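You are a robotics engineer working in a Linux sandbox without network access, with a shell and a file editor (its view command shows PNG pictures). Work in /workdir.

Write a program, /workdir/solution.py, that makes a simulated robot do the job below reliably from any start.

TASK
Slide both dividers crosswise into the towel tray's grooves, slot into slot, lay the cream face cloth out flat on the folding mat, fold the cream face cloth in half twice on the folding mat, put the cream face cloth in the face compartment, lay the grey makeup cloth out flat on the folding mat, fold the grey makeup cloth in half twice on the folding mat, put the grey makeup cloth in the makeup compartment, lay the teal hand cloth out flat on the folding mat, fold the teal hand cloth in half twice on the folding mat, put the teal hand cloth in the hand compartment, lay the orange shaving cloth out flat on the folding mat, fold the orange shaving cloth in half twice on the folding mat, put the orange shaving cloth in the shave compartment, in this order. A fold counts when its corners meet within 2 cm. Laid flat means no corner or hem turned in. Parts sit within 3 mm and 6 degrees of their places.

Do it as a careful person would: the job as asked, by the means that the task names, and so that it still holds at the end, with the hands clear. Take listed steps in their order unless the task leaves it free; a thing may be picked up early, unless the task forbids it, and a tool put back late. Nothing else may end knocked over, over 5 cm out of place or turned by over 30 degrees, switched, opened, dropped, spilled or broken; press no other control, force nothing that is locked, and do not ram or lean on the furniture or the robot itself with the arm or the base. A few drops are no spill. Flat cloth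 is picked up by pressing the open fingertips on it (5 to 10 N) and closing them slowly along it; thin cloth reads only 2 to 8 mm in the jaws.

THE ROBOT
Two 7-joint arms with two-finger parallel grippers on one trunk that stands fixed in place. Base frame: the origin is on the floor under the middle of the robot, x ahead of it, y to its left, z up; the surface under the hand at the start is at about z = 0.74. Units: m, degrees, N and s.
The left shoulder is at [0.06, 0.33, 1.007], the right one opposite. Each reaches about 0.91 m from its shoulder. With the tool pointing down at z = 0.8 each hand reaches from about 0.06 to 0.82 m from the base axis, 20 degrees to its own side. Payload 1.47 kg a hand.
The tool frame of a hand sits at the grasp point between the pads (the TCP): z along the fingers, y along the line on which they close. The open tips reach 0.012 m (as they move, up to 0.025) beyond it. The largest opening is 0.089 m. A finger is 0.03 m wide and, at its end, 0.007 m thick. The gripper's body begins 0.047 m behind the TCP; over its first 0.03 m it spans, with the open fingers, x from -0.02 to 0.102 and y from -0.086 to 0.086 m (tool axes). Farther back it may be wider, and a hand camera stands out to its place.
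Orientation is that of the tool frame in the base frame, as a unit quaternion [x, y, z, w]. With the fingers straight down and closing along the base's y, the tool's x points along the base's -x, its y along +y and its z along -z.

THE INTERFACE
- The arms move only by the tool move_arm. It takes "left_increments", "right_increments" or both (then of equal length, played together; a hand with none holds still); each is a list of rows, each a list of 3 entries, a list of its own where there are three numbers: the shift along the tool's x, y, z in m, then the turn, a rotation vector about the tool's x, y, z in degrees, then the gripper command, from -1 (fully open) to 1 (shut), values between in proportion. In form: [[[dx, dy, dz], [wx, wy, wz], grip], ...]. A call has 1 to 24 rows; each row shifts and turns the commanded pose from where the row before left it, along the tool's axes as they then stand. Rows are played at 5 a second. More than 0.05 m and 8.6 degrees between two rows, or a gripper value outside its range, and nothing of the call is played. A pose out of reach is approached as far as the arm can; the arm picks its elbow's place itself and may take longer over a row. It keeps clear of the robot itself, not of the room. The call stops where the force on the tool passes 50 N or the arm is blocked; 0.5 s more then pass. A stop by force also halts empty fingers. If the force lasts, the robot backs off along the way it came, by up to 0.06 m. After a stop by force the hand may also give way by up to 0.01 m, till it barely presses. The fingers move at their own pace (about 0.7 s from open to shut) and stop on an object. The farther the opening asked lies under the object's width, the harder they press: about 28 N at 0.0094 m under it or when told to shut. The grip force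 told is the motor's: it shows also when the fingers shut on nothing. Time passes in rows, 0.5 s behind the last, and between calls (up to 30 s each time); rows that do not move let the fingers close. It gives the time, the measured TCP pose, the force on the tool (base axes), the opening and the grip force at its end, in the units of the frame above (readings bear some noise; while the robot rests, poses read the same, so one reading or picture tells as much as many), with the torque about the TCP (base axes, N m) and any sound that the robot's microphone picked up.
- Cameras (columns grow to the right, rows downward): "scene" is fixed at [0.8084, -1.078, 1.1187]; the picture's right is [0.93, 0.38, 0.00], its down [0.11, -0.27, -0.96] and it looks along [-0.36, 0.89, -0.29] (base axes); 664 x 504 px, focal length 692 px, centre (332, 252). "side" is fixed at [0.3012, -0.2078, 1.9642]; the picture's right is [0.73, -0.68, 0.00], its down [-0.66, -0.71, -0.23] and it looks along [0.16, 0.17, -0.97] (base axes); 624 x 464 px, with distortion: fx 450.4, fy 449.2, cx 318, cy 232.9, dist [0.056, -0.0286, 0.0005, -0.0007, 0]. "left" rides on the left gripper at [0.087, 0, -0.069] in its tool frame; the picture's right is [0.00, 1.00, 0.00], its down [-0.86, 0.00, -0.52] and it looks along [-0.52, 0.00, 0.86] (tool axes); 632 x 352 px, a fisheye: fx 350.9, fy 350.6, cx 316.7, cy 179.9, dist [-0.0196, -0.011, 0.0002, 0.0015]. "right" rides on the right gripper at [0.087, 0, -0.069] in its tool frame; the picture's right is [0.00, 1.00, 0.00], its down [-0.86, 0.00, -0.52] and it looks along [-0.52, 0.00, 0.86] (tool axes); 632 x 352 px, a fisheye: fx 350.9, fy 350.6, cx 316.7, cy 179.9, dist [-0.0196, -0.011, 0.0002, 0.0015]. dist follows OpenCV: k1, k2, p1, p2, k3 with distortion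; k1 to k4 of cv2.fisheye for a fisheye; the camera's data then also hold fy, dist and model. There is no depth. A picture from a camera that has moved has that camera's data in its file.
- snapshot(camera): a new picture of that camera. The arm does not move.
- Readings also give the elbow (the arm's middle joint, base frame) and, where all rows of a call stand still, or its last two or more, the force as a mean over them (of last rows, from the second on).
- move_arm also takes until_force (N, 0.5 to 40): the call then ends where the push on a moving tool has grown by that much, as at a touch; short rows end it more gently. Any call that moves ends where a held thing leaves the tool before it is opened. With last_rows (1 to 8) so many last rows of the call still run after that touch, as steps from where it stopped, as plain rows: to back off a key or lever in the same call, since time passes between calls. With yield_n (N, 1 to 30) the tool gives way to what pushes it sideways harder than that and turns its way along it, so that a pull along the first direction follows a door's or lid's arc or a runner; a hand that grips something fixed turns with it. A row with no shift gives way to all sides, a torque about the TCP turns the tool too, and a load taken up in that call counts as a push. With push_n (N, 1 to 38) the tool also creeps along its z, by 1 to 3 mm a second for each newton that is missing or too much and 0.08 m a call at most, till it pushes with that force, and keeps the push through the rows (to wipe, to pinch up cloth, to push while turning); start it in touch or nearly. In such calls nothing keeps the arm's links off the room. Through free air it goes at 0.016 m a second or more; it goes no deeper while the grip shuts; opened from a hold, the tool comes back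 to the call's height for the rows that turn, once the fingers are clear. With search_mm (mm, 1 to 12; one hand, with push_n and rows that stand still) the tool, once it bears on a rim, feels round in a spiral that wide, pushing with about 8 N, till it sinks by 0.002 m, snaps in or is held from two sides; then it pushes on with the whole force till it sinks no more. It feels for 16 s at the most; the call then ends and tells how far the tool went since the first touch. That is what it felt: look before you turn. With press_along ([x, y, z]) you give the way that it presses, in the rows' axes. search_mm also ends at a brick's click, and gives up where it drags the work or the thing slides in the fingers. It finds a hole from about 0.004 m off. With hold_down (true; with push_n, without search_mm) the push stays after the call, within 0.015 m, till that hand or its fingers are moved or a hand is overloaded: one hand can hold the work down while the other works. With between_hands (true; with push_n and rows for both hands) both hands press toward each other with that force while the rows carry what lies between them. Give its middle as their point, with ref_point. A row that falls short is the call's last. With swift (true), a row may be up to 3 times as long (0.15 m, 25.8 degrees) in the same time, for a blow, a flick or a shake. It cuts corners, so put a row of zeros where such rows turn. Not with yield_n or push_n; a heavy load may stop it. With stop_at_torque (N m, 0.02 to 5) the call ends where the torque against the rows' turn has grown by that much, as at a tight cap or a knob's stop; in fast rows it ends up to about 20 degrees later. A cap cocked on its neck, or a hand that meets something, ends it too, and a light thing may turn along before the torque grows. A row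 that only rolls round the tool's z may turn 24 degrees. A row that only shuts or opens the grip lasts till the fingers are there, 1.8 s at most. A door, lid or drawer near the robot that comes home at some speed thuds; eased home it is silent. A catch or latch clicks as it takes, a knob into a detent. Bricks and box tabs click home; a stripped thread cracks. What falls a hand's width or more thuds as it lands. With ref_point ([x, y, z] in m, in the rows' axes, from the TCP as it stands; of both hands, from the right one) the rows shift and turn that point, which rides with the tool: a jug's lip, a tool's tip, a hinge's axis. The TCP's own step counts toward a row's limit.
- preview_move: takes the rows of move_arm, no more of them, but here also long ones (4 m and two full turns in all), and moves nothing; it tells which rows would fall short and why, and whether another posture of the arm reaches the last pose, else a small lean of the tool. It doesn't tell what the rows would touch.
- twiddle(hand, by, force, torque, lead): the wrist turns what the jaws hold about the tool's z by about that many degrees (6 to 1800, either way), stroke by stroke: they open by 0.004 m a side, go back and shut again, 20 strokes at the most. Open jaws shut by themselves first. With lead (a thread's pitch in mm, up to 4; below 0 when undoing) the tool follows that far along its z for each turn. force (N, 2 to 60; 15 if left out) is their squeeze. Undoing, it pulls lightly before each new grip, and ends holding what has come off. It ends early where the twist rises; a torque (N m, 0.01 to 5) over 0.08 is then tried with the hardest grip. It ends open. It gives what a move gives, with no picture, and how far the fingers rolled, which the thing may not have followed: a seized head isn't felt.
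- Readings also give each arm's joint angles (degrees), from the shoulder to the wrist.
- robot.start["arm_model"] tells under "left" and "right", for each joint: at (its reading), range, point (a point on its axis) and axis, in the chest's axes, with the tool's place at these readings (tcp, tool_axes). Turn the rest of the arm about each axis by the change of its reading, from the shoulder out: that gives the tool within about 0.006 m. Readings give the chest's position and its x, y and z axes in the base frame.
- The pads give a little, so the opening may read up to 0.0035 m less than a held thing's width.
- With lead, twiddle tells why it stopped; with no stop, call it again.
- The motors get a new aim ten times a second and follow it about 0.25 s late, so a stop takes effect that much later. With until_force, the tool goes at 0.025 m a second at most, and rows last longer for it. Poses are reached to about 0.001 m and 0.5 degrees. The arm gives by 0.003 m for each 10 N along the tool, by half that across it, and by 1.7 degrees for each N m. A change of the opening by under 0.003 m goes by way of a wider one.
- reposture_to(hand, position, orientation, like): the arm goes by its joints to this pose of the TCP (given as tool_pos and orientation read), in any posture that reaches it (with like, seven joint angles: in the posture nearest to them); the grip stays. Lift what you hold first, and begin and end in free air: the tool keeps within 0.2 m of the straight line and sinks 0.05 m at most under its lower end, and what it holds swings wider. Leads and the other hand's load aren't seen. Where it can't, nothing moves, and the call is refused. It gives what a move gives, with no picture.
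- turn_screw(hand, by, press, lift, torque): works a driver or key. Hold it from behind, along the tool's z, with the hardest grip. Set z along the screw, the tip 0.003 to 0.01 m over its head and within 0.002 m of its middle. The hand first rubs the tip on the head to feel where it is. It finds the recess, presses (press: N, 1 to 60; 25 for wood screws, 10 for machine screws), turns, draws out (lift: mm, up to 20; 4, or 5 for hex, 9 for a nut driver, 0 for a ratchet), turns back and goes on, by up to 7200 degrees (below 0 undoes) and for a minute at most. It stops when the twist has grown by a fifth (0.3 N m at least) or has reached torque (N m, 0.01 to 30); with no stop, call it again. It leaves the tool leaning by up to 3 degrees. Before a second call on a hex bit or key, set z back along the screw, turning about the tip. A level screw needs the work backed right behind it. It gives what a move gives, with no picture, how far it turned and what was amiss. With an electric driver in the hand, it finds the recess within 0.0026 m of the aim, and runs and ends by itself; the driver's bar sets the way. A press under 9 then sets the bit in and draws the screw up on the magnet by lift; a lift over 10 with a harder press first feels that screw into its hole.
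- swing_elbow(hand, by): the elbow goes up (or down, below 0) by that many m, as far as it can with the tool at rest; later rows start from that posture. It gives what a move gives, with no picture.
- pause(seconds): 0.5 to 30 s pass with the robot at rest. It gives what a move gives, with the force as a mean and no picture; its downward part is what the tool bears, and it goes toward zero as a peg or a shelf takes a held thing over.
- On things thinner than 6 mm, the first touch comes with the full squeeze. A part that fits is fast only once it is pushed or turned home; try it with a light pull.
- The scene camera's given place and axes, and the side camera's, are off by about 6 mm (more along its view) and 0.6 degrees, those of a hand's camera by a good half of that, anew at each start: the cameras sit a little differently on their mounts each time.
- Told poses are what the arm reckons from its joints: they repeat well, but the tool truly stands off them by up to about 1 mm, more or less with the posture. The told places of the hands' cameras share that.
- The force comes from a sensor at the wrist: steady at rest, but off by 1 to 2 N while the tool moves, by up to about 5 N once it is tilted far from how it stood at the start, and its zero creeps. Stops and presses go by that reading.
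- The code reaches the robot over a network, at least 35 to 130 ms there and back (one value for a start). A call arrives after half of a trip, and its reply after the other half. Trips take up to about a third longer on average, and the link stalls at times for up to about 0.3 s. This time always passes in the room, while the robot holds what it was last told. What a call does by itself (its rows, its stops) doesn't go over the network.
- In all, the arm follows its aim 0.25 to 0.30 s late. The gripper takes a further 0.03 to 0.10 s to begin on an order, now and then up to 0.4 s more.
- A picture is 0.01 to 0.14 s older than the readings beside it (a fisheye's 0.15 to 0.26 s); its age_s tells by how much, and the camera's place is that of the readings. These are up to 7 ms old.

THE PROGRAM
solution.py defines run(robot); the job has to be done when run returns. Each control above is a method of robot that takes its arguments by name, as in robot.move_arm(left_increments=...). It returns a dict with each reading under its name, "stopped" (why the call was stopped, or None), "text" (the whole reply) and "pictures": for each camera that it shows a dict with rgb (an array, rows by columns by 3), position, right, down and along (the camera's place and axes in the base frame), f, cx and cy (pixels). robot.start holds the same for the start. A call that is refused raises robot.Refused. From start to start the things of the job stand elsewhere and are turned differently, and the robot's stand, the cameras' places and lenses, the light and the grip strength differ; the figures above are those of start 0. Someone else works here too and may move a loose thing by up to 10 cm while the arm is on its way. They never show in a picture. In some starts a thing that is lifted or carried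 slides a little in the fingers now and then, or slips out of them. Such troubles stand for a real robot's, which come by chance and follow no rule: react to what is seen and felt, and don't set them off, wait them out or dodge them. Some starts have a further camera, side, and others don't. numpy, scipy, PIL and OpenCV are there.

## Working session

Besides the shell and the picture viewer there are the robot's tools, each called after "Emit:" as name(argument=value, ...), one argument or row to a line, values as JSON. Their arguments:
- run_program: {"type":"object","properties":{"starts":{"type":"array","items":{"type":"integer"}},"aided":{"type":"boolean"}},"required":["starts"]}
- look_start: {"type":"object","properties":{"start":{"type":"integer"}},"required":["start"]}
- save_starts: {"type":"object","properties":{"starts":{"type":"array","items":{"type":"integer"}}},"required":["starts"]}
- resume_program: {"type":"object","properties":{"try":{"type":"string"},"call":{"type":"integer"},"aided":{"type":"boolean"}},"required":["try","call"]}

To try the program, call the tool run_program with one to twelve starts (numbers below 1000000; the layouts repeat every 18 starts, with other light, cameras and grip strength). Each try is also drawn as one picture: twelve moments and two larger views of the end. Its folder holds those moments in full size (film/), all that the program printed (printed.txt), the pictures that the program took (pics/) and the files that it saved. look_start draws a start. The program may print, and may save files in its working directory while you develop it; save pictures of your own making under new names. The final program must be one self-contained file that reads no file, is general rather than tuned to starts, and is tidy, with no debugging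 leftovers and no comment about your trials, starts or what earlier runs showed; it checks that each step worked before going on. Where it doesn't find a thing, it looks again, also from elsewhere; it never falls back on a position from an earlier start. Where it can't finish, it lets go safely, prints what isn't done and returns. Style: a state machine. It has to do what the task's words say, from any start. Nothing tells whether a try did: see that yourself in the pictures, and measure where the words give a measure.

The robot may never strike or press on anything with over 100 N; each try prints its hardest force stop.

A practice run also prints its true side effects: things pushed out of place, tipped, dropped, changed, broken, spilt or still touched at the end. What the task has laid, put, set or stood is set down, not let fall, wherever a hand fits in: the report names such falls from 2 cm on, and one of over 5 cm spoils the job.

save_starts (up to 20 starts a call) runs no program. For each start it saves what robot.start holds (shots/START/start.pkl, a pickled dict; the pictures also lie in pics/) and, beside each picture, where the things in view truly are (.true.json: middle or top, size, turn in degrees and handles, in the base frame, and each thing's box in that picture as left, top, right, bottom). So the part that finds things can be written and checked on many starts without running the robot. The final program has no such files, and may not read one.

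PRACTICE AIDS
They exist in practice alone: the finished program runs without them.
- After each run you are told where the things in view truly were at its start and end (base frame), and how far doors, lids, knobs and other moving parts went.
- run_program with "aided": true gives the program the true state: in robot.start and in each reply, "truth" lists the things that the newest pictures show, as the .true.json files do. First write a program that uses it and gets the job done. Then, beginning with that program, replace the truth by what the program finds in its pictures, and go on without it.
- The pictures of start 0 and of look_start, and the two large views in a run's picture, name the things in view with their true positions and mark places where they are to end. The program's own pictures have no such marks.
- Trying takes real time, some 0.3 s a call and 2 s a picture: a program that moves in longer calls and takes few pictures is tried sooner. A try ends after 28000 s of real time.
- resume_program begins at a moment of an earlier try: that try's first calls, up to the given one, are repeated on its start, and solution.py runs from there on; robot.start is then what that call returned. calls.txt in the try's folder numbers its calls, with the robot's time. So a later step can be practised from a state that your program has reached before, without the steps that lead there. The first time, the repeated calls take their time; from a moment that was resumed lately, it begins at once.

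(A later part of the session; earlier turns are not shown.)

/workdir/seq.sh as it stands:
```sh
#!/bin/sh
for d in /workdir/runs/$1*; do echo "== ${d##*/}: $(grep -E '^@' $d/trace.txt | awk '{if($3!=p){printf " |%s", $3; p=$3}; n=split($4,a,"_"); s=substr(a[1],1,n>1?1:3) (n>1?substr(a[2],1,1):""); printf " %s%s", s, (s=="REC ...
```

Emit:
run_program(
  starts=[3130,3131,3132,3133,3134,3135],
  aided=true,
)

```text
start 3130: the program ran to its end; ended at 1038 s after 1101 calls; force stops 0; side effects: none; picture: runs/036_start3130/film.png
truly, at the start (base frame, m): short tray divider middle [0.695, -0.32, 0.766], turned -90.0 degrees; long tray divider middle [0.735, -0.32, 0.766], turned -90.0 degrees; cream face cloth middle [0.401, 0.401, 0.76], its own corners [[0.329, 0.329, 0.743], [0.423, 0.364, 0.743], [0.499, 0.387, 0.745], [0.328, 0.507, 0.749]], 35% lying open; folding mat top [0.415, 0.1, 0.743], turned -90.0 degrees; face compartment top [0.389, -0.205, 0.745], turned -90.0 degrees; grey makeup cloth middle [0.689, 0.469, 0.76], its own corners [[0.749, 0.384, 0.764], [0.731, 0.485, 0.743], [0.717, 0.567, 0.746], [0.582, 0.405, 0.749]], 35% lying open; makeup compartment top [0.389, -0.376, 0.745], turned -90.0 degrees; teal hand cloth middle [0.698, 0.219, 0.758], its own corners [[0.704, 0.313, 0.757], [0.749, 0.213, 0.743], [0.559, 0.175, 0.747], [0.776, 0.14, 0.743]], 37% lying open; hand compartment top [0.57, -0.205, 0.745], turned -90.0 degrees; orange shaving cloth middle [0.646, -0.011, 0.759], its own corners [[0.585, 0.069, 0.743], [0.601, -0.026, 0.743], [0.6, -0.101, 0.745], [0.772, 0.032, 0.749]], 39% lying open; shave compartment top [0.57, -0.376, 0.745], turned -90.0 degrees; bamboo towel tray middle [0.48,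 -0.29, 0.76], turned -90.0 degrees
truly, at the end (base frame, m): short tray divider middle [0.486, -0.296, 0.767], turned -90.0 degrees; long tray divider middle [0.486, -0.295, 0.767], turned 0.0 degrees; cream face cloth middle [0.349, 0.173, 0.756], its own corners [[0.295, 0.232, 0.765], [0.29, 0.234, 0.759], [0.291, 0.247, 0.752], [0.292, 0.233, 0.746]], 27% lying open; folding mat top [0.415, 0.1, 0.743], turned -90.0 degrees; face compartment top [0.395, -0.211, 0.745], turned -90.0 degrees; grey makeup cloth middle [0.689, 0.469, 0.76], its own corners [[0.749, 0.384, 0.764], [0.731, 0.485, 0.743], [0.717, 0.567, 0.746], [0.582, 0.405, 0.749]], 35% lying open; makeup compartment top [0.396, -0.382, 0.745], turned -90.0 degrees; teal hand cloth middle [0.698, 0.219, 0.758], its own corners [[0.704, 0.313, 0.757], [0.749, 0.213, 0.743], [0.559, 0.175, 0.746], [0.776, 0.14, 0.743]], 38% lying open; hand compartment top [0.576, -0.21, 0.745], turned -90.0 degrees; orange shaving cloth middle [0.646, -0.011, 0.759], its own corners [[0.585, 0.069, 0.743], [0.601, -0.026, 0.743], [0.6, -0.101, 0.745], [0.772, 0.032, 0.749]], 39% lying open; shave compartment top [0.577, -0.381, 0.745], turned -90.0 degrees
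CRASH 
    yield from chunks
    yield buf + _floatstr(value)
                ~~~~~~~~~^^^^^^^
RecursionError: maximum recursion depth exceeded

wall 1366 began 23:06:55

start 3131: the program ran to its end; ended at 1464 s after 1274 calls; force stops 0; side effects: none; picture: runs/036_start3131/film.png
truly, at the start (base frame, m): short tray divider middle [0.645, -0.27, 0.766], turned -90.0 degrees; long tray divider middle [0.685, -0.27, 0.766], turned -90.0 degrees; cream face cloth middle [0.328, 0.457, 0.759], its own corners [[0.256, 0.397, 0.743], [0.353, 0.396, 0.744], [0.414, 0.408, 0.743], [0.281, 0.578, 0.748]], 38% lying open; folding mat top [0.365, 0.15, 0.743], turned -90.0 degrees; face compartment top [0.339, -0.155, 0.745], turned -90.0 degrees; grey makeup cloth middle [0.654, 0.494, 0.759], its own corners [[0.708, 0.42, 0.743], [0.692, 0.505, 0.743], [0.701, 0.58, 0.744], [0.535, 0.443, 0.748]], 37% lying open; makeup compartment top [0.339, -0.326, 0.745], turned -90.0 degrees; teal hand cloth middle [0.624, 0.282, 0.758], its own corners [[0.636, 0.38, 0.751], [0.672, 0.273, 0.743], [0.487, 0.241, 0.746], [0.71, 0.195, 0.746]], 41% lying open; hand compartment top [0.52, -0.155, 0.745], turned -90.0 degrees; orange shaving cloth middle [0.596, 0.047, 0.76], its own corners [[0.536, 0.106, 0.744], [0.554, 0.032, 0.743], [0.553, -0.046, 0.746], [0.723, 0.087, 0.748]], 37% lying open; shave compartment top [0.52, -0.326, 0.745], turned -90.0 degrees; bamboo towel tray middle [0.43, -0.24, 0.76], turned -90.0 degrees
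truly, at the end (base frame, m): short tray divider middle [0.438, -0.245, 0.767], turned -89.0 degrees; long tray divider middle [0.438, -0.245, 0.767], turned 1.0 degrees; cream face cloth middle [0.342, -0.166, 0.757], its own corners [[0.287, -0.11, 0.765], [0.291, -0.096, 0.76], [0.278, -0.098, 0.753], [0.276, -0.11, 0.748]], 28% lying open; folding mat top [0.365, 0.15, 0.743], turned -90.0 degrees; face compartment top [0.346, -0.16, 0.745], turned -89.0 degrees; grey makeup cloth middle [0.349, -0.338, 0.757], its own corners [[0.302, -0.275, 0.748], [0.284, -0.287, 0.765], [0.285, -0.273, 0.755], [0.295, -0.267, 0.751]], 27% lying open; makeup compartment top [0.348, -0.331, 0.745], turned -89.0 degrees; teal hand cloth middle [0.299, 0.225, 0.755], its own corners [[0.245, 0.282, 0.764], [0.238, 0.29, 0.756], [0.241, 0.294, 0.751], [0.242, 0.283, 0.746]], 26% lying open; hand compartment top [0.527, -0.158, 0.745], turned -89.0 degrees; orange shaving cloth middle [0.596, 0.047, 0.76], its own corners [[0.536, 0.106, 0.744], [0.554, 0.032, 0.743], [0.553, -0.046, 0.746], [0.723, 0.087, 0.748]], 37% lying open; shave compartment top [0.529, -0.329, 0.745], turned -89.0 degrees; bamboo towel tray middle [0.437, -0.245, 0.76], turned -89.0 degrees
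CRASH 
    yield from chunks
    yield buf + _floatstr(value)
                ~~~~~~~~~^^^^^^^
RecursionError: maximum recursion depth exceeded

wall 2472 began 23:07:08

start 3132: the program ran to its end; ended at 807 s after 390 calls; force stops 0; side effects: none; picture: runs/036_start3132/film.png
truly, at the start (base frame, m): short tray divider middle [0.695, -0.37, 0.766], turned -90.0 degrees; long tray divider middle [0.735, -0.37, 0.766], turned -90.0 degrees; cream face cloth middle [0.365, 0.347, 0.758], its own corners [[0.293, 0.293, 0.743], [0.389, 0.271, 0.744], [0.455, 0.288, 0.743], [0.33, 0.472, 0.748]], 40% lying open; folding mat top [0.415, 0.05, 0.743], turned -90.0 degrees; face compartment top [0.389, -0.255, 0.745], turned -90.0 degrees; grey makeup cloth middle [0.69, 0.414, 0.76], its own corners [[0.758, 0.331, 0.743], [0.731, 0.436, 0.743], [0.71, 0.511, 0.746], [0.582, 0.347, 0.749]], 35% lying open; makeup compartment top [0.389, -0.426, 0.745], turned -90.0 degrees; teal hand cloth middle [0.663, 0.178, 0.758], its own corners [[0.659, 0.261, 0.747], [0.713, 0.177, 0.743], [0.532, 0.115, 0.747], [0.755, 0.107, 0.745]], 39% lying open; hand compartment top [0.57, -0.255, 0.745], turned -90.0 degrees; orange shaving cloth middle [0.646, -0.061, 0.759], its own corners [[0.585, 0.019, 0.743], [0.601, -0.076, 0.743], [0.6, -0.151, 0.745], [0.772, -0.018, 0.749]], 39% lying open; shave compartment top [0.57, -0.426, 0.745], turned -90.0 degrees; bamboo towel tray middle [0.48, -0.34, 0.76], turned -90.0 degrees
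truly, at the end (base frame, m): short tray divider middle [0.483, -0.347, 0.767], turned -90.0 degrees; long tray divider middle [0.483, -0.346, 0.767], turned 0.0 degrees; cream face cloth middle [0.384, -0.27, 0.758], its own corners [[0.333, -0.211, 0.768], [0.318, -0.206, 0.759], [0.329, -0.199, 0.751], [0.329, -0.212, 0.748]], 28% lying open; folding mat top [0.415, 0.05, 0.743], turned -90.0 degrees; face compartment top [0.392, -0.261, 0.745], turned -90.0 degrees; grey makeup cloth middle [0.386, -0.439, 0.757], its own corners [[0.335, -0.38, 0.767], [0.333, -0.373, 0.762], [0.325, -0.368, 0.753], [0.321, -0.378, 0.748]], 27% lying open; makeup compartment top [0.392, -0.432, 0.745], turned -90.0 degrees; teal hand cloth middle [0.577, -0.268, 0.757], its own corners [[0.52, -0.203, 0.762], [0.514, -0.199, 0.753], [0.513, -0.21, 0.748], [0.521, -0.212, 0.767]], 28% lying open; hand compartment top [0.573, -0.261, 0.745], turned -90.0 degrees; orange shaving cloth middle [0.416, 0.052, 0.746], its own corners [[0.544, -0.072, 0.747], [0.289, -0.072, 0.753], [0.293, 0.185, 0.746], [0.551, 0.171, 0.746]], 98% lying open; shave compartment top [0.573, -0.432, 0.745], turned -90.0 degrees; bamboo towel tray middle [0.483, -0.347, 0.76], turned -90.0 degrees
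Not done: orange - dev end
wall 2157 began 23:07:08

start 3133: the program ran to its end; ended at 1052 s after 1107 calls; force stops 0; side effects: none; picture: runs/036_start3133/film.png
truly, at the start (base frame, m): short tray divider middle [0.645, -0.32, 0.766], turned -90.0 degrees; long tray divider middle [0.685, -0.32, 0.766], turned -90.0 degrees; cream face cloth middle [0.315, 0.419, 0.76], its own corners [[0.241, 0.363, 0.743], [0.325, 0.382, 0.743], [0.4, 0.372, 0.75], [0.267, 0.539, 0.749]], 37% lying open; folding mat top [0.365, 0.1, 0.743], turned -90.0 degrees; face compartment top [0.339, -0.205, 0.745], turned -90.0 degrees; grey makeup cloth middle [0.6, 0.478, 0.76], its own corners [[0.653, 0.403, 0.743], [0.637, 0.493, 0.743], [0.637, 0.569, 0.744], [0.485, 0.431, 0.748]], 37% lying open; makeup compartment top [0.339, -0.376, 0.745], turned -90.0 degrees; teal hand cloth middle [0.65, 0.234, 0.757], its own corners [[0.654, 0.325, 0.743], [0.709, 0.24, 0.743], [0.524, 0.165, 0.744], [0.746, 0.166, 0.744]], 38% lying open; hand compartment top [0.52, -0.205, 0.745], turned -90.0 degrees; orange shaving cloth middle [0.621, -0.004, 0.759], its own corners [[0.566, 0.079, 0.743], [0.588, -0.021, 0.742], [0.585, -0.096, 0.746], [0.741, 0.049, 0.747]], 37% lying open; shave compartment top [0.52, -0.376, 0.745], turned -90.0 degrees; bamboo towel tray middle [0.43, -0.29, 0.76], turned -90.0 degrees
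truly, at the end (base frame, m): short tray divider middle [0.436, -0.299, 0.767], turned -90.0 degrees; long tray divider middle [0.436, -0.298, 0.767], turned 0.0 degrees; cream face cloth middle [0.302, 0.18, 0.755], its own corners [[0.249, 0.251, 0.753], [0.245, 0.249, 0.757], [0.253, 0.242, 0.767], [0.247, 0.243, 0.746]], 26% lying open; folding mat top [0.365, 0.1, 0.743], turned -90.0 degrees; face compartment top [0.345, -0.213, 0.745], turned -90.0 degrees; grey makeup cloth middle [0.6, 0.478, 0.76], its own corners [[0.653, 0.403, 0.743], [0.637, 0.493, 0.743], [0.637, 0.569, 0.744], [0.485, 0.431, 0.748]], 37% lying open; makeup compartment top [0.345, -0.384, 0.745], turned -90.0 degrees; teal hand cloth middle [0.65, 0.234, 0.757], its own corners [[0.654, 0.325, 0.743], [0.709, 0.24, 0.743], [0.524, 0.165, 0.744], [0.746, 0.166, 0.744]], 38% lying open; hand compartment top [0.526, -0.214, 0.745], turned -90.0 degrees; orange shaving cloth middle [0.621, -0.004, 0.759], its own corners [[0.566, 0.079, 0.743], [0.588, -0.021, 0.742], [0.585, -0.096, 0.746], [0.741, 0.049, 0.747]], 37% lying open; shave compartment top [0.526, -0.385, 0.745], turned -90.0 degrees
CRASH 
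    yield from chunks
    yield buf + _floatstr(value)
                ~~~~~~~~~^^^^^^^
RecursionError: maximum recursion depth exceeded

wall 1407 began 23:07:08

start 3134: the program ran to its end; ended at 908 s after 428 calls; force stops 0; side effects: none; picture: runs/036_start3134/film.png
truly, at the start (base frame, m): short tray divider middle [0.695, -0.37, 0.766], turned -90.0 degrees; long tray divider middle [0.735, -0.37, 0.766], turned -90.0 degrees; cream face cloth middle [0.392, 0.36, 0.76], its own corners [[0.319, 0.306, 0.743], [0.413, 0.287, 0.744], [0.477, 0.304, 0.743], [0.361, 0.485, 0.749]], 37% lying open; folding mat top [0.415, 0.05, 0.743], turned -90.0 degrees; face compartment top [0.389, -0.255, 0.745], turned -90.0 degrees; grey makeup cloth middle [0.704, 0.432, 0.759], its own corners [[0.776, 0.376, 0.743], [0.737, 0.461, 0.743], [0.7, 0.536, 0.745], [0.609, 0.341, 0.749]], 38% lying open; makeup compartment top [0.389, -0.426, 0.745], turned -90.0 degrees; teal hand cloth middle [0.688, 0.158, 0.76], its own corners [[0.692, 0.243, 0.765], [0.751, 0.165, 0.743], [0.553, 0.125, 0.748], [0.762, 0.065, 0.746]], 38% lying open; hand compartment top [0.57, -0.255, 0.745], turned -90.0 degrees; orange shaving cloth middle [0.646, -0.061, 0.759], its own corners [[0.585, 0.019, 0.743], [0.601, -0.076, 0.743], [0.6, -0.151, 0.745], [0.772, -0.018, 0.749]], 39% lying open; shave compartment top [0.57, -0.426, 0.745], turned -90.0 degrees; bamboo towel tray middle [0.48, -0.34, 0.76], turned -90.0 degrees
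truly, at the end (base frame, m): short tray divider middle [0.489, -0.347, 0.767], turned -89.0 degrees; long tray divider middle [0.489, -0.347, 0.767], turned 1.0 degrees; cream face cloth middle [0.402, -0.269, 0.757], its own corners [[0.338, -0.218, 0.764], [0.342, -0.204, 0.759], [0.345, -0.202, 0.752], [0.338, -0.213, 0.748]], 27% lying open; folding mat top [0.415, 0.05, 0.743], turned -90.0 degrees; face compartment top [0.397, -0.263, 0.745], turned -89.0 degrees; grey makeup cloth middle [0.398, -0.44, 0.757], its own corners [[0.345, -0.384, 0.765], [0.346, -0.37, 0.761], [0.334, -0.373, 0.753], [0.333, -0.383, 0.748]], 27% lying open; makeup compartment top [0.399, -0.434, 0.745], turned -89.0 degrees; teal hand cloth middle [0.582, -0.265, 0.757], its own corners [[0.529, -0.206, 0.765], [0.526, -0.194, 0.757], [0.524, -0.202, 0.752], [0.52, -0.207, 0.748]], 27% lying open; hand compartment top [0.578, -0.261, 0.745], turned -89.0 degrees; orange shaving cloth middle [0.494, 0.03, 0.754], its own corners [[0.528, -0.139, 0.746], [0.409, -0.008, 0.746], [0.534, 0.212, 0.753], [0.388, 0.004, 0.746]], 43% lying open; shave compartment top [0.58, -0.432, 0.745], turned -89.0 degrees; bamboo towel tray middle [0.488, -0.347, 0.76], turned -89.0 degrees
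Not done: orange - dev limit
wall 2441 began 23:07:06

start 3135: the program ran to its end; ended at 776 s after 350 calls; force stops 0; side effects: none; picture: runs/036_start3135/film.png
truly, at the start (base frame, m): short tray divider middle [0.645, -0.42, 0.766], turned -90.0 degrees; long tray divider middle [0.685, -0.42, 0.766], turned -90.0 degrees; cream face cloth middle [0.333, 0.323, 0.76], its own corners [[0.261, 0.267, 0.743], [0.354, 0.254, 0.744], [0.418, 0.27, 0.743], [0.292, 0.444, 0.748]], 37% lying open; folding mat top [0.365, 0.0, 0.743], turned -90.0 degrees; face compartment top [0.339, -0.305, 0.745], turned -90.0 degrees; grey makeup cloth middle [0.664, 0.337, 0.76], its own corners [[0.716, 0.264, 0.743], [0.734, 0.365, 0.744], [0.717, 0.422, 0.743], [0.546, 0.297, 0.748]], 36% lying open; makeup compartment top [0.339, -0.476, 0.745], turned -90.0 degrees; teal hand cloth middle [0.641, 0.128, 0.759], its own corners [[0.639, 0.209, 0.75], [0.695, 0.124, 0.743], [0.509, 0.09, 0.747], [0.723, 0.044, 0.746]], 37% lying open; hand compartment top [0.52, -0.305, 0.745], turned -90.0 degrees; orange shaving cloth middle [0.596, -0.111, 0.759], its own corners [[0.535, -0.031, 0.743], [0.551, -0.126, 0.743], [0.55, -0.201, 0.745], [0.722, -0.068, 0.749]], 39% lying open; shave compartment top [0.52, -0.476, 0.745], turned -90.0 degrees; bamboo towel tray middle [0.43, -0.39, 0.76], turned -90.0 degrees
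truly, at the end (base frame, m): short tray divider middle [0.436, -0.396, 0.767], turned -90.0 degrees; long tray divider middle [0.436, -0.396, 0.767], turned 0.0 degrees; cream face cloth middle [0.343, -0.315, 0.757], its own corners [[0.281, -0.249, 0.758], [0.278, -0.265, 0.766], [0.28, -0.262, 0.748], [0.278, -0.251, 0.754]], 27% lying open; folding mat top [0.365, 0.0, 0.743], turned -90.0 degrees; face compartment top [0.345, -0.311, 0.745], turned -90.0 degrees; grey makeup cloth middle [0.348, -0.487, 0.757], its own corners [[0.292, -0.418, 0.754], [0.296, -0.413, 0.759], [0.301, -0.424, 0.767], [0.293, -0.424, 0.748]], 27% lying open; makeup compartment top [0.345, -0.482, 0.745], turned -90.0 degrees; teal hand cloth middle [0.525, -0.312, 0.757], its own corners [[0.472, -0.255, 0.766], [0.469, -0.244, 0.759], [0.465, -0.242, 0.753], [0.461, -0.253, 0.748]], 27% lying open; hand compartment top [0.526, -0.311, 0.745], turned -90.0 degrees; orange shaving cloth middle [0.364, -0.009, 0.746], its own corners [[0.241, -0.138, 0.746], [0.232, 0.118, 0.746], [0.49, 0.12, 0.749], [0.498, -0.131, 0.753]], 100% lying open; shave compartment top [0.526, -0.482, 0.745], turned -90.0 degrees; bamboo towel tray middle [0.436, -0.396, 0.76], turned -90.0 degrees
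Not done: orange - dev end
wall 2037 began 23:07:09
```

```bash
cd /workdir; ./seq.sh 036; python st.py 036 f2 STOW
```

```text
== 036_start3130:  |short SUR SUR TD ID SD |long TD ID SD |cream CM FC DO OU INS SPR INS FO FA
RecursionError: maximum recursion depth exceeded
== 036_start3131:  |short SUR TD ID SD |long TD ID SD |cream CM CM FC DO OU INS SPR INS FO FA STO CS |grey CM FC DO OU INS SPR INS SPR INS FO UNF OU INS SPR REC@192 OU INS SPR INS SPR INS FO FA STO CS |teal CM FC DO OU INS SPR INS FO FA
RecursionError: maximum recursion depth exceeded
== 036_start3132:  |short SUR TD ID SD |long TD ID SD |cream CM CM FC DO OU INS SPR INS FO FA STO CS |grey CM FC DO OU INS SPR INS FO FA STO CS |teal CM FC DO OU INS SPR INS FO FA STO CS |orange CM FC DO OU INS SPR INS FO FA STO CS UNF OU INS SPR INS SPR INS DO REC@354 INS DO OU INS SPR REC@377 INS SPR
== 036_start3133:  |short SUR SUR TD ID SD |long TD ID SD |cream CM FC DO OU INS SPR INS FO FA
RecursionError: maximum recursion depth exceeded
== 036_start3134:  |short SUR TD ID SD |long TD ID SD |cream CM FC DO OU INS SPR INS FO FA STO CS |grey CM FC DO OU INS SPR INS FO FA STO CS |teal CM FC DO OU INS SPR INS FO UNF OU INS DO OU INS DO OU INS SPR INS SPR INS SPR INS FO FA STO CS |orange CM FC DO OU INS SPR INS FO FA STO CS UNF OU INS SPR INS SPR INS DO OU
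== 036_start3135:  |short SUR TD ID SD |long TD ID SD |cream CM FC DO OU INS SPR INS SPR INS FO FA STO CS |grey CM FC DO OU INS SPR INS FO FA STO CS |teal CM FC DO OU INS SPR INS FO FA STO CS |orange CM FC DO OU INS SPR INS FO FA STO CS UNF OU INS SPR
{'f1_slack': [0, 0.003], 'f1_deep': [0.02, 0.023], 'st_deep': [0.058, 0.063], 'lim2': [0, 0.03]}
3130 cr 1101 1:(-1,9,6)(-7,12,6) f:(-1,14)(-2,1)(3,-1)=16/20h41 
3131 cr 1111 1:(-2,7,6)(-5,8,6) f:(-1,8)(-1,6)(0,-3)=11/18h42 S:(2,12)(15,14)(11,0)=21/24h39 
3131 gr 0101 1:(0,9,13)(-6,10,9) INSPECT
3131 gr 0101 1:(-2,8,5)(-8,8,5) f:(-1,7)(-7,3)(-3,-8)=15/21h32 S:(-7,8)(-17,2)(-18,-12)=23/28h31 
3131 te 0011 1:(-1,10,7)(-9,10,8) f:(-1,11)(-4,7)(3,-1)=13/18h39 
3132 cr 0011 1:(-1,8,6)(-19,12,9) f:(-1,9)(-13,-2)(3,-3)=16/21h41 S:(0,13)(-11,6)(4,1)=16/21h43 
3132 gr 1101 1:(1,9,7)(-9,12,5) f:(1,9)(1,0)(7,-3)=13/20h41 S:(4,10)(12,5)(14,-2)=16/24h38 
3132 te 1111 1:(-1,6,6)(-10,10,4) f:(-1,7)(-2,0)(3,-5)=13/20h35 S:(1,11)(7,7)(8,-2)=15/21h34 
3132 or 0110 1:(-2,9,12)(-6,9,10) f:(-3,8)(-4,5)(-1,-4)=12/21h42 S:(2,12)(8,11)(8,-2)=15/21h41 INSPECT
3133 cr 0101 1:(3,8,11)(-12,14,8) f:(2,8)(-2,6)(6,-1)=11/22h36 
3134 cr 1101 1:(9,7,4)(-4,11,8) f:(10,10)(4,7)(3,-5)=17/20h40 S:(7,11)(4,9)(0,-5)=17/21h41 
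3134 gr 1111 1:(1,5,6)(-7,10,7) f:(1,6)(0,5)(3,-4)=10/19h42 S:(1,10)(13,13)(12,-1)=18/23h41 
3134 te 0011 1:(-1,4,10)(-9,8,5) INSPECT
3134 te 0011 1:(7,2,8)(-11,6,8) f:(7,3)(2,8)(8,-1)=11/21h41 S:(4,5)(6,13)(9,1)=14/19h43 
3134 or 0000 1:(-3,8,12)(-6,9,7) f:(-3,8)(-5,6)(-3,-4)=12/23h39 S:(2,9)(3,8)(2,-6)=15/20h40 INSPECT
3135 cr 0011 1:(0,8,13)(-5,10,12) f:(0,8)(-2,8)(2,-4)=13/24h41 S:(-2,11)(1,13)(-2,-3)=16/18h40 
3135 gr 1001 1:(0,7,11)(-13,15,7) f:(-1,7)(-3,7)(5,-3)=13/22h34 S:(-1,6)(3,11)(8,0)=12/21h36 
3135 te 1001 1:(4,11,10)(-11,14,3) f:(3,11)(-3,5)(5,-1)=12/20h39 S:(4,11)(8,9)(11,-2)=15/21h40 
3135 or 0010 1:(-5,8,11)(-6,10,10) f:(-6,7)(-7,5)(-4,-4)=11/22h43 S:(-22,6)(-21,4)(-23,-12)=26/30h38 INSPECT
```

```bash
cd /workdir; for s in 3130 3131 3133; do n=$(grep -n "FOLD_AGAIN -> STOW" runs/036_start$s/trace.txt | tail -1 | cut -d: -f1); sed -n "$((n+1)),$((n+7))p" runs/036_start$s/trace.txt | cut -c1-330; echo; done; grep -hE "gaps|packet|\. tray|inside|box" runs/036_start313[25]/trace.txt | cut -d'|' -f1 | head -40
```

```text
#121 move t=234.6 w=3 l=11 r=11 swift=True L[0.4375,0.5197,1.043] F[0.0,-0.3,-0.1] w0.0887 g0.1 R[0.4755,-0.3183,1.0493] F[-1.3,1.2,1.4] w0.0887 g0.0  
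#122 snap t=234.6 w=1 camera=right  
#123 move t=237.3 w=3 l=12 r=12 swift=True L[0.4359,0.5188,1.0421] F[-0.2,0.0,-0.1] w0.0887 g0.1 R[0.3227,0.133,0.8865] F[0.3,0.4,0.7] w0.0636 g0.0  {'right hand out of reach, approached as far as the arm can': 'row 8 (row 8: joint 1 at its end (1 is at the shoulder); short by 0.049 m and 3.0 degrees)'}
#124 move t=238.1 w=1 l=4 r=4 swift=True L[0.436,0.5197,1.042] F[0.0,-0.1,0.0] w0.0887 g0.1 R[0.3224,0.1341,0.8856] F[-0.1,0.3,1.1] w0.0636 g0.1  {'right hand out of reach, approached as far as the arm can': 'row 1 (row 1: joint 1 at its end (1 is at the shoulder); short by 0.066 m and 3.0 degrees)'}
#125 move t=238.9 w=1 l=4 r=4 swift=True L[0.4371,0.5191,1.0422] F[-0.3,0.1,0.1] w0.0887 g0.0 R[0.3232,0.1334,0.8845] F[0.2,0.5,0.6] w0.0636 g0.0  {'right hand out of reach, approached as far as the arm can': 'row 1 (row 1: joint 1 at its end (1 is at the shoulder); short by 0.046 m and 2.0 degrees)'}
#126 move t=239.8 w=1 l=4 r=4 swift=True L[0.4361,0.5196,1.0422] F[-0.2,0.0,0.1] w0.0887 g0.1 R[0.324,0.1345,0.8835] F[0.2,0.3,0.5] w0.0636 g0.0  {'right hand out of reach, approached as far as the arm can': 'row 1 (row 1: joint 1 at its end (1 is at the shoulder); short by 0.045 m and 2.0 degrees)'}
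#127 move t=240.6 w=1 l=4 r=4 swift=True L[0.4362,0.5196,1.0422] F[-0.1,0.1,-0.1] w0.0887 g0.1 R[0.3245,0.1343,0.8823] F[0.4,0.4,1.0] w0.0636 g0.0  {'right hand out of reach, approached as far as the arm can': 'row 1 (row 1: joint 1 at its end (1 is at the shoulder); short by 0.045 m and 2.0 degrees)'}

#294 move t=643.4 w=3 l=11 r=11 swift=True L[0.3842,0.5707,1.0416] F[-0.2,-0.5,0.9] w0.0888 g0.1 R[0.4248,-0.266,1.0515] F[0.0,-0.5,0.6] w0.0883 g0.0  
#295 snap t=643.4 w=1 camera=right  
#296 move t=646.6 w=3 l=12 r=12 swift=True L[0.3845,0.5714,1.0425] F[0.0,-0.3,0.7] w0.0888 g0.0 R[0.2907,0.1396,0.901] F[0.3,-0.5,0.7] w0.0715 g0.0  {'right hand out of reach, approached as far as the arm can': 'row 7 (row 7: joint 1 at its end (1 is at the shoulder); short by 0.027 m and 2.0 degrees)'}
#297 move t=647.9 w=1 l=6 r=6 swift=True L[0.3846,0.5714,1.0425] F[0.0,-0.3,0.9] w0.0888 g0.1 R[0.2906,0.1396,0.901] F[0.3,-0.5,0.6] w0.0685 g0.0  {'right hand out of reach, approached as far as the arm can': 'row 1 (row 1: joint 1 at its end (1 is at the shoulder); short by 0.049 m and 3.0 degrees)'}
#298 move t=648.8 w=1 l=6 r=6 swift=True L[0.3853,0.5707,1.0425] F[0.0,-0.4,1.0] w0.0888 g0.1 R[0.2907,0.1396,0.901] F[0.3,-0.5,0.6] w0.0685 g0.0  {'right hand out of reach, approached as far as the arm can': 'row 1 (row 1: joint 1 at its end (1 is at the shoulder); short by 0.049 m and 3.0 degrees)'}
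#299 move t=649.6 w=1 l=6 r=6 swift=True L[0.3854,0.5707,1.0426] F[-0.2,-0.4,1.0] w0.0888 g0.0 R[0.2906,0.1396,0.901] F[0.2,-0.6,0.7] w0.0685 g0.0  {'right hand out of reach, approached as far as the arm can': 'row 1 (row 1: joint 1 at its end (1 is at the shoulder); short by 0.049 m and 3.0 degrees)'}
#300 move t=650.4 w=1 l=6 r=6 swift=True L[0.385,0.5714,1.0415] F[-0.1,-0.2,0.5] w0.0888 g0.0 R[0.2907,0.1396,0.901] F[0.3,-0.4,0.6] w0.0685 g0.1  {'right hand out of reach, approached as far as the arm can': 'row 1 (row 1: joint 1 at its end (1 is at the shoulder); short by 0.049 m and 3.0 degrees)'}

#127 move t=248.1 w=2 l=11 r=11 swift=True L[0.3884,0.5174,1.0405] F[0.1,-0.2,0.0] w0.0884 g0.0 R[0.4227,-0.3223,1.0503] F[0.5,0.1,-0.2] w0.0889 g0.1  
#128 snap t=248.1 w=1 camera=right  
#129 move t=251.2 w=3 l=12 r=12 swift=True L[0.3872,0.5182,1.0423] F[0.0,-0.3,-0.5] w0.0884 g0.1 R[0.2825,0.1286,0.8897] F[0.4,-0.1,0.1] w0.0645 g0.1  {'right hand out of reach, approached as far as the arm can': 'row 8 (row 8: joint 1 at its end (1 is at the shoulder); short by 0.062 m and 4.0 degrees)'}
#130 move t=252.1 w=1 l=5 r=5 swift=True L[0.3872,0.5185,1.0421] F[0.0,-0.2,-0.2] w0.0884 g0.0 R[0.2825,0.1299,0.8882] F[0.3,-0.2,-0.1] w0.0645 g0.0  {'right hand out of reach, approached as far as the arm can': 'row 1 (row 1: joint 1 at its end (1 is at the shoulder); short by 0.037 m and 2.0 degrees)'}
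#131 move t=252.9 w=1 l=5 r=5 swift=True L[0.3872,0.5184,1.042] F[0.5,-0.3,-0.3] w0.0884 g0.2 R[0.2822,0.13,0.8884] F[0.5,0.1,-0.2] w0.0645 g0.1  {'right hand out of reach, approached as far as the arm can': 'row 1 (row 1: joint 1 at its end (1 is at the shoulder); short by 0.039 m and 2.0 degrees)'}
#132 move t=253.7 w=1 l=5 r=5 swift=True L[0.3869,0.5186,1.0425] F[0.0,-0.3,-0.1] w0.0884 g0.1 R[0.2821,0.13,0.8884] F[0.3,0.1,-0.3] w0.0645 g0.0  {'right hand out of reach, approached as far as the arm can': 'row 1 (row 1: joint 1 at its end (1 is at the shoulder); short by 0.039 m and 2.0 degrees)'}
#133 move t=254.5 w=1 l=5 r=5 swift=True L[0.3869,0.5186,1.0424] F[0.1,-0.3,-0.1] w0.0884 g0.1 R[0.2821,0.13,0.8884] F[0.3,-0.1,-0.1] w0.0645 g0.0  {'right hand out of reach, approached as far as the arm can': 'row 1 (row 1: joint 1 at its end (1 is at the shoulder); short by 0.039 m and 2.0 degrees)'}

   . box [-0.0134 -0.0035  0.0044  0.0073] 0.0333 
   . gaps [[0.0003, 0.0099], [-0.0079, 0.0095]] 
   . box [-0.011  -0.0011  0.0016  0.0098] 0.0171 
   . packet [[0.0003, 0.0099], [0.0063, -0.0036], [0.0023, 0.0095], [0.0015, 0.009], [-0.0107, -0.0043]] 0.019 
   . inside (-0.0030050866827544542, 0.016624) 
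   . tray [[-0.0046, 0.012], [-0.0158, 0.0031], [-0.0158, 0.0031]] 0.0161 
   . box [-0.0062 -0.0025  0.0024  0.0074] 0.0328 
   . gaps [[0.0007, 0.0092], [-0.0085, 0.0122]] 
   . box [-0.0025 -0.0007  0.0084  0.0093] 0.0169 
   . packet [[0.0007, 0.0092], [0.0067, -0.003], [0.002, 0.0092], [0.0011, 0.0089], [0.0, 0.0073]] 0.0136 
   . inside (-0.014254742510581966, 0.016171555555555554) 
   . tray [[-0.0096, 0.0111], [-0.0104, 0.0106], [-0.0109, 0.0097]] 0.0149 
   . box [-0.0073 -0.0022  0.0036  0.0053] 0.0331 
   . gaps [[-0.0032, 0.0074], [-0.0091, 0.0092]] 
   . box [-0.0023 -0.0008  0.0052  0.0091] 0.0164 
   . packet [[-0.0032, 0.0074], [0.0036, -0.003], [0.0006, 0.0089], [-0.0003, 0.0086], [-0.0013, 0.0069]] 0.0124 
   . inside (-0.008990680050115094, 0.016225333333333335) 
   . tray [[-0.0062, 0.0134], [-0.0072, 0.0131], [-0.0078, 0.0124]] 0.0149 
   . box [-0.0083 -0.0021  0.0016  0.0066] 0.033 
   . gaps [[-0.0042, 0.0089], [-0.0078, 0.011]] 
   . box [-0.0043 -0.0022  0.0052  0.0081] 0.0165 
   . packet [[-0.0042, 0.0089], [-0.004, -0.0059], [-0.0012, 0.0081], [-0.002, 0.0076], [-0.0024, 0.0067]] 0.0148 
   . inside (-0.008263976573328419, 0.01614177777777778) 
   . tray [[-0.0045, 0.0131], [-0.0052, 0.0124], [-0.0052, 0.0124]] 0.0138 
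   . box [-0.0069 -0.0039  0.0017  0.0052] 0.0335 
   . gaps [[-0.0031, 0.0086], [-0.006, 0.0135]] 
   . box [-0.0035 -0.0031  0.0015  0.0068] 0.0169 
   . packet [[-0.0031, 0.0086], [-0.003, -0.0057], [-0.0006, 0.006], [-0.0022, 0.005], [-0.0027, 0.0041]] 0.0142 
   . inside (-0.0052722109745159396, 0.016256) 
   . tray [[0.0047, 0.0165], [0.0038, 0.0161], [0.001, 0.0121]] 0.0172 
   . box [-0.0085 -0.0023  0.0045  0.0049] 0.0331 
   . gaps [[0.0014, 0.0082], [-0.0137, 0.0122]] 
   . box [-0.0022 -0.0003  0.0043  0.0057] 0.0165 
   . packet [[0.0014, 0.0082], [0.0079, -0.0045], [0.0006, 0.0046], [-0.0001, 0.0039], [-0.0001, 0.0039]] 0.0142 
   . inside (-0.01224212233954261, 0.015924) 
   . tray [[-0.0053, 0.0096], [-0.0053, 0.0096], [-0.0092, 0.0006]] 0.011 
   . box [-0.0072 -0.003   0.0046  0.007 ] 0.0333 
   . gaps [[0.0009, 0.0095], [-0.0105, 0.0148]] 
   . box [-0.0023 -0.0015  0.0027  0.0094] 0.0166 
   . packet [[0.0009, 0.0095], [0.006, -0.0037], [0.0058, 0.0093], [0.0049, 0.0089], [-0.002, 0.0012]] 0.0142 
```

```bash
cd /workdir && ls src && wc -l src/* && cat b.sh
```

```text
a_head.py
b_motion.py
base0.py
c_vision.py
d_eyes.py
dev.py
e_outline.py
g_job.py
kin.py
p1.py
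p2.py
p3.py
p4.py
p5.py
p6.py
p7.py
p8.py
q.py
x1.py
x2.py
x3.py
    85 src/a_head.py
   236 src/b_motion.py
    64 src/base0.py
   198 src/c_vision.py
   197 src/d_eyes.py
    32 src/dev.py
    66 src/e_outline.py
   715 src/g_job.py
    43 src/kin.py
    12 src/p1.py
    34 src/p2.py
    65 src/p3.py
    38 src/p4.py
    24 src/p5.py
    42 src/p6.py
    19 src/p7.py
    22 src/p8.py
    44 src/q.py
     3 src/x1.py
    17 src/x2.py
    12 src/x3.py
  1968 total
#!/bin/sh
cd /workdir; if [ -n "$1" ]; then cat src/[a-z]_*.py src/dev.py src/q.py src/$1.py > solution.py; else cat src/[a-z]_*.py > solution.py; fi; python lint.py
```

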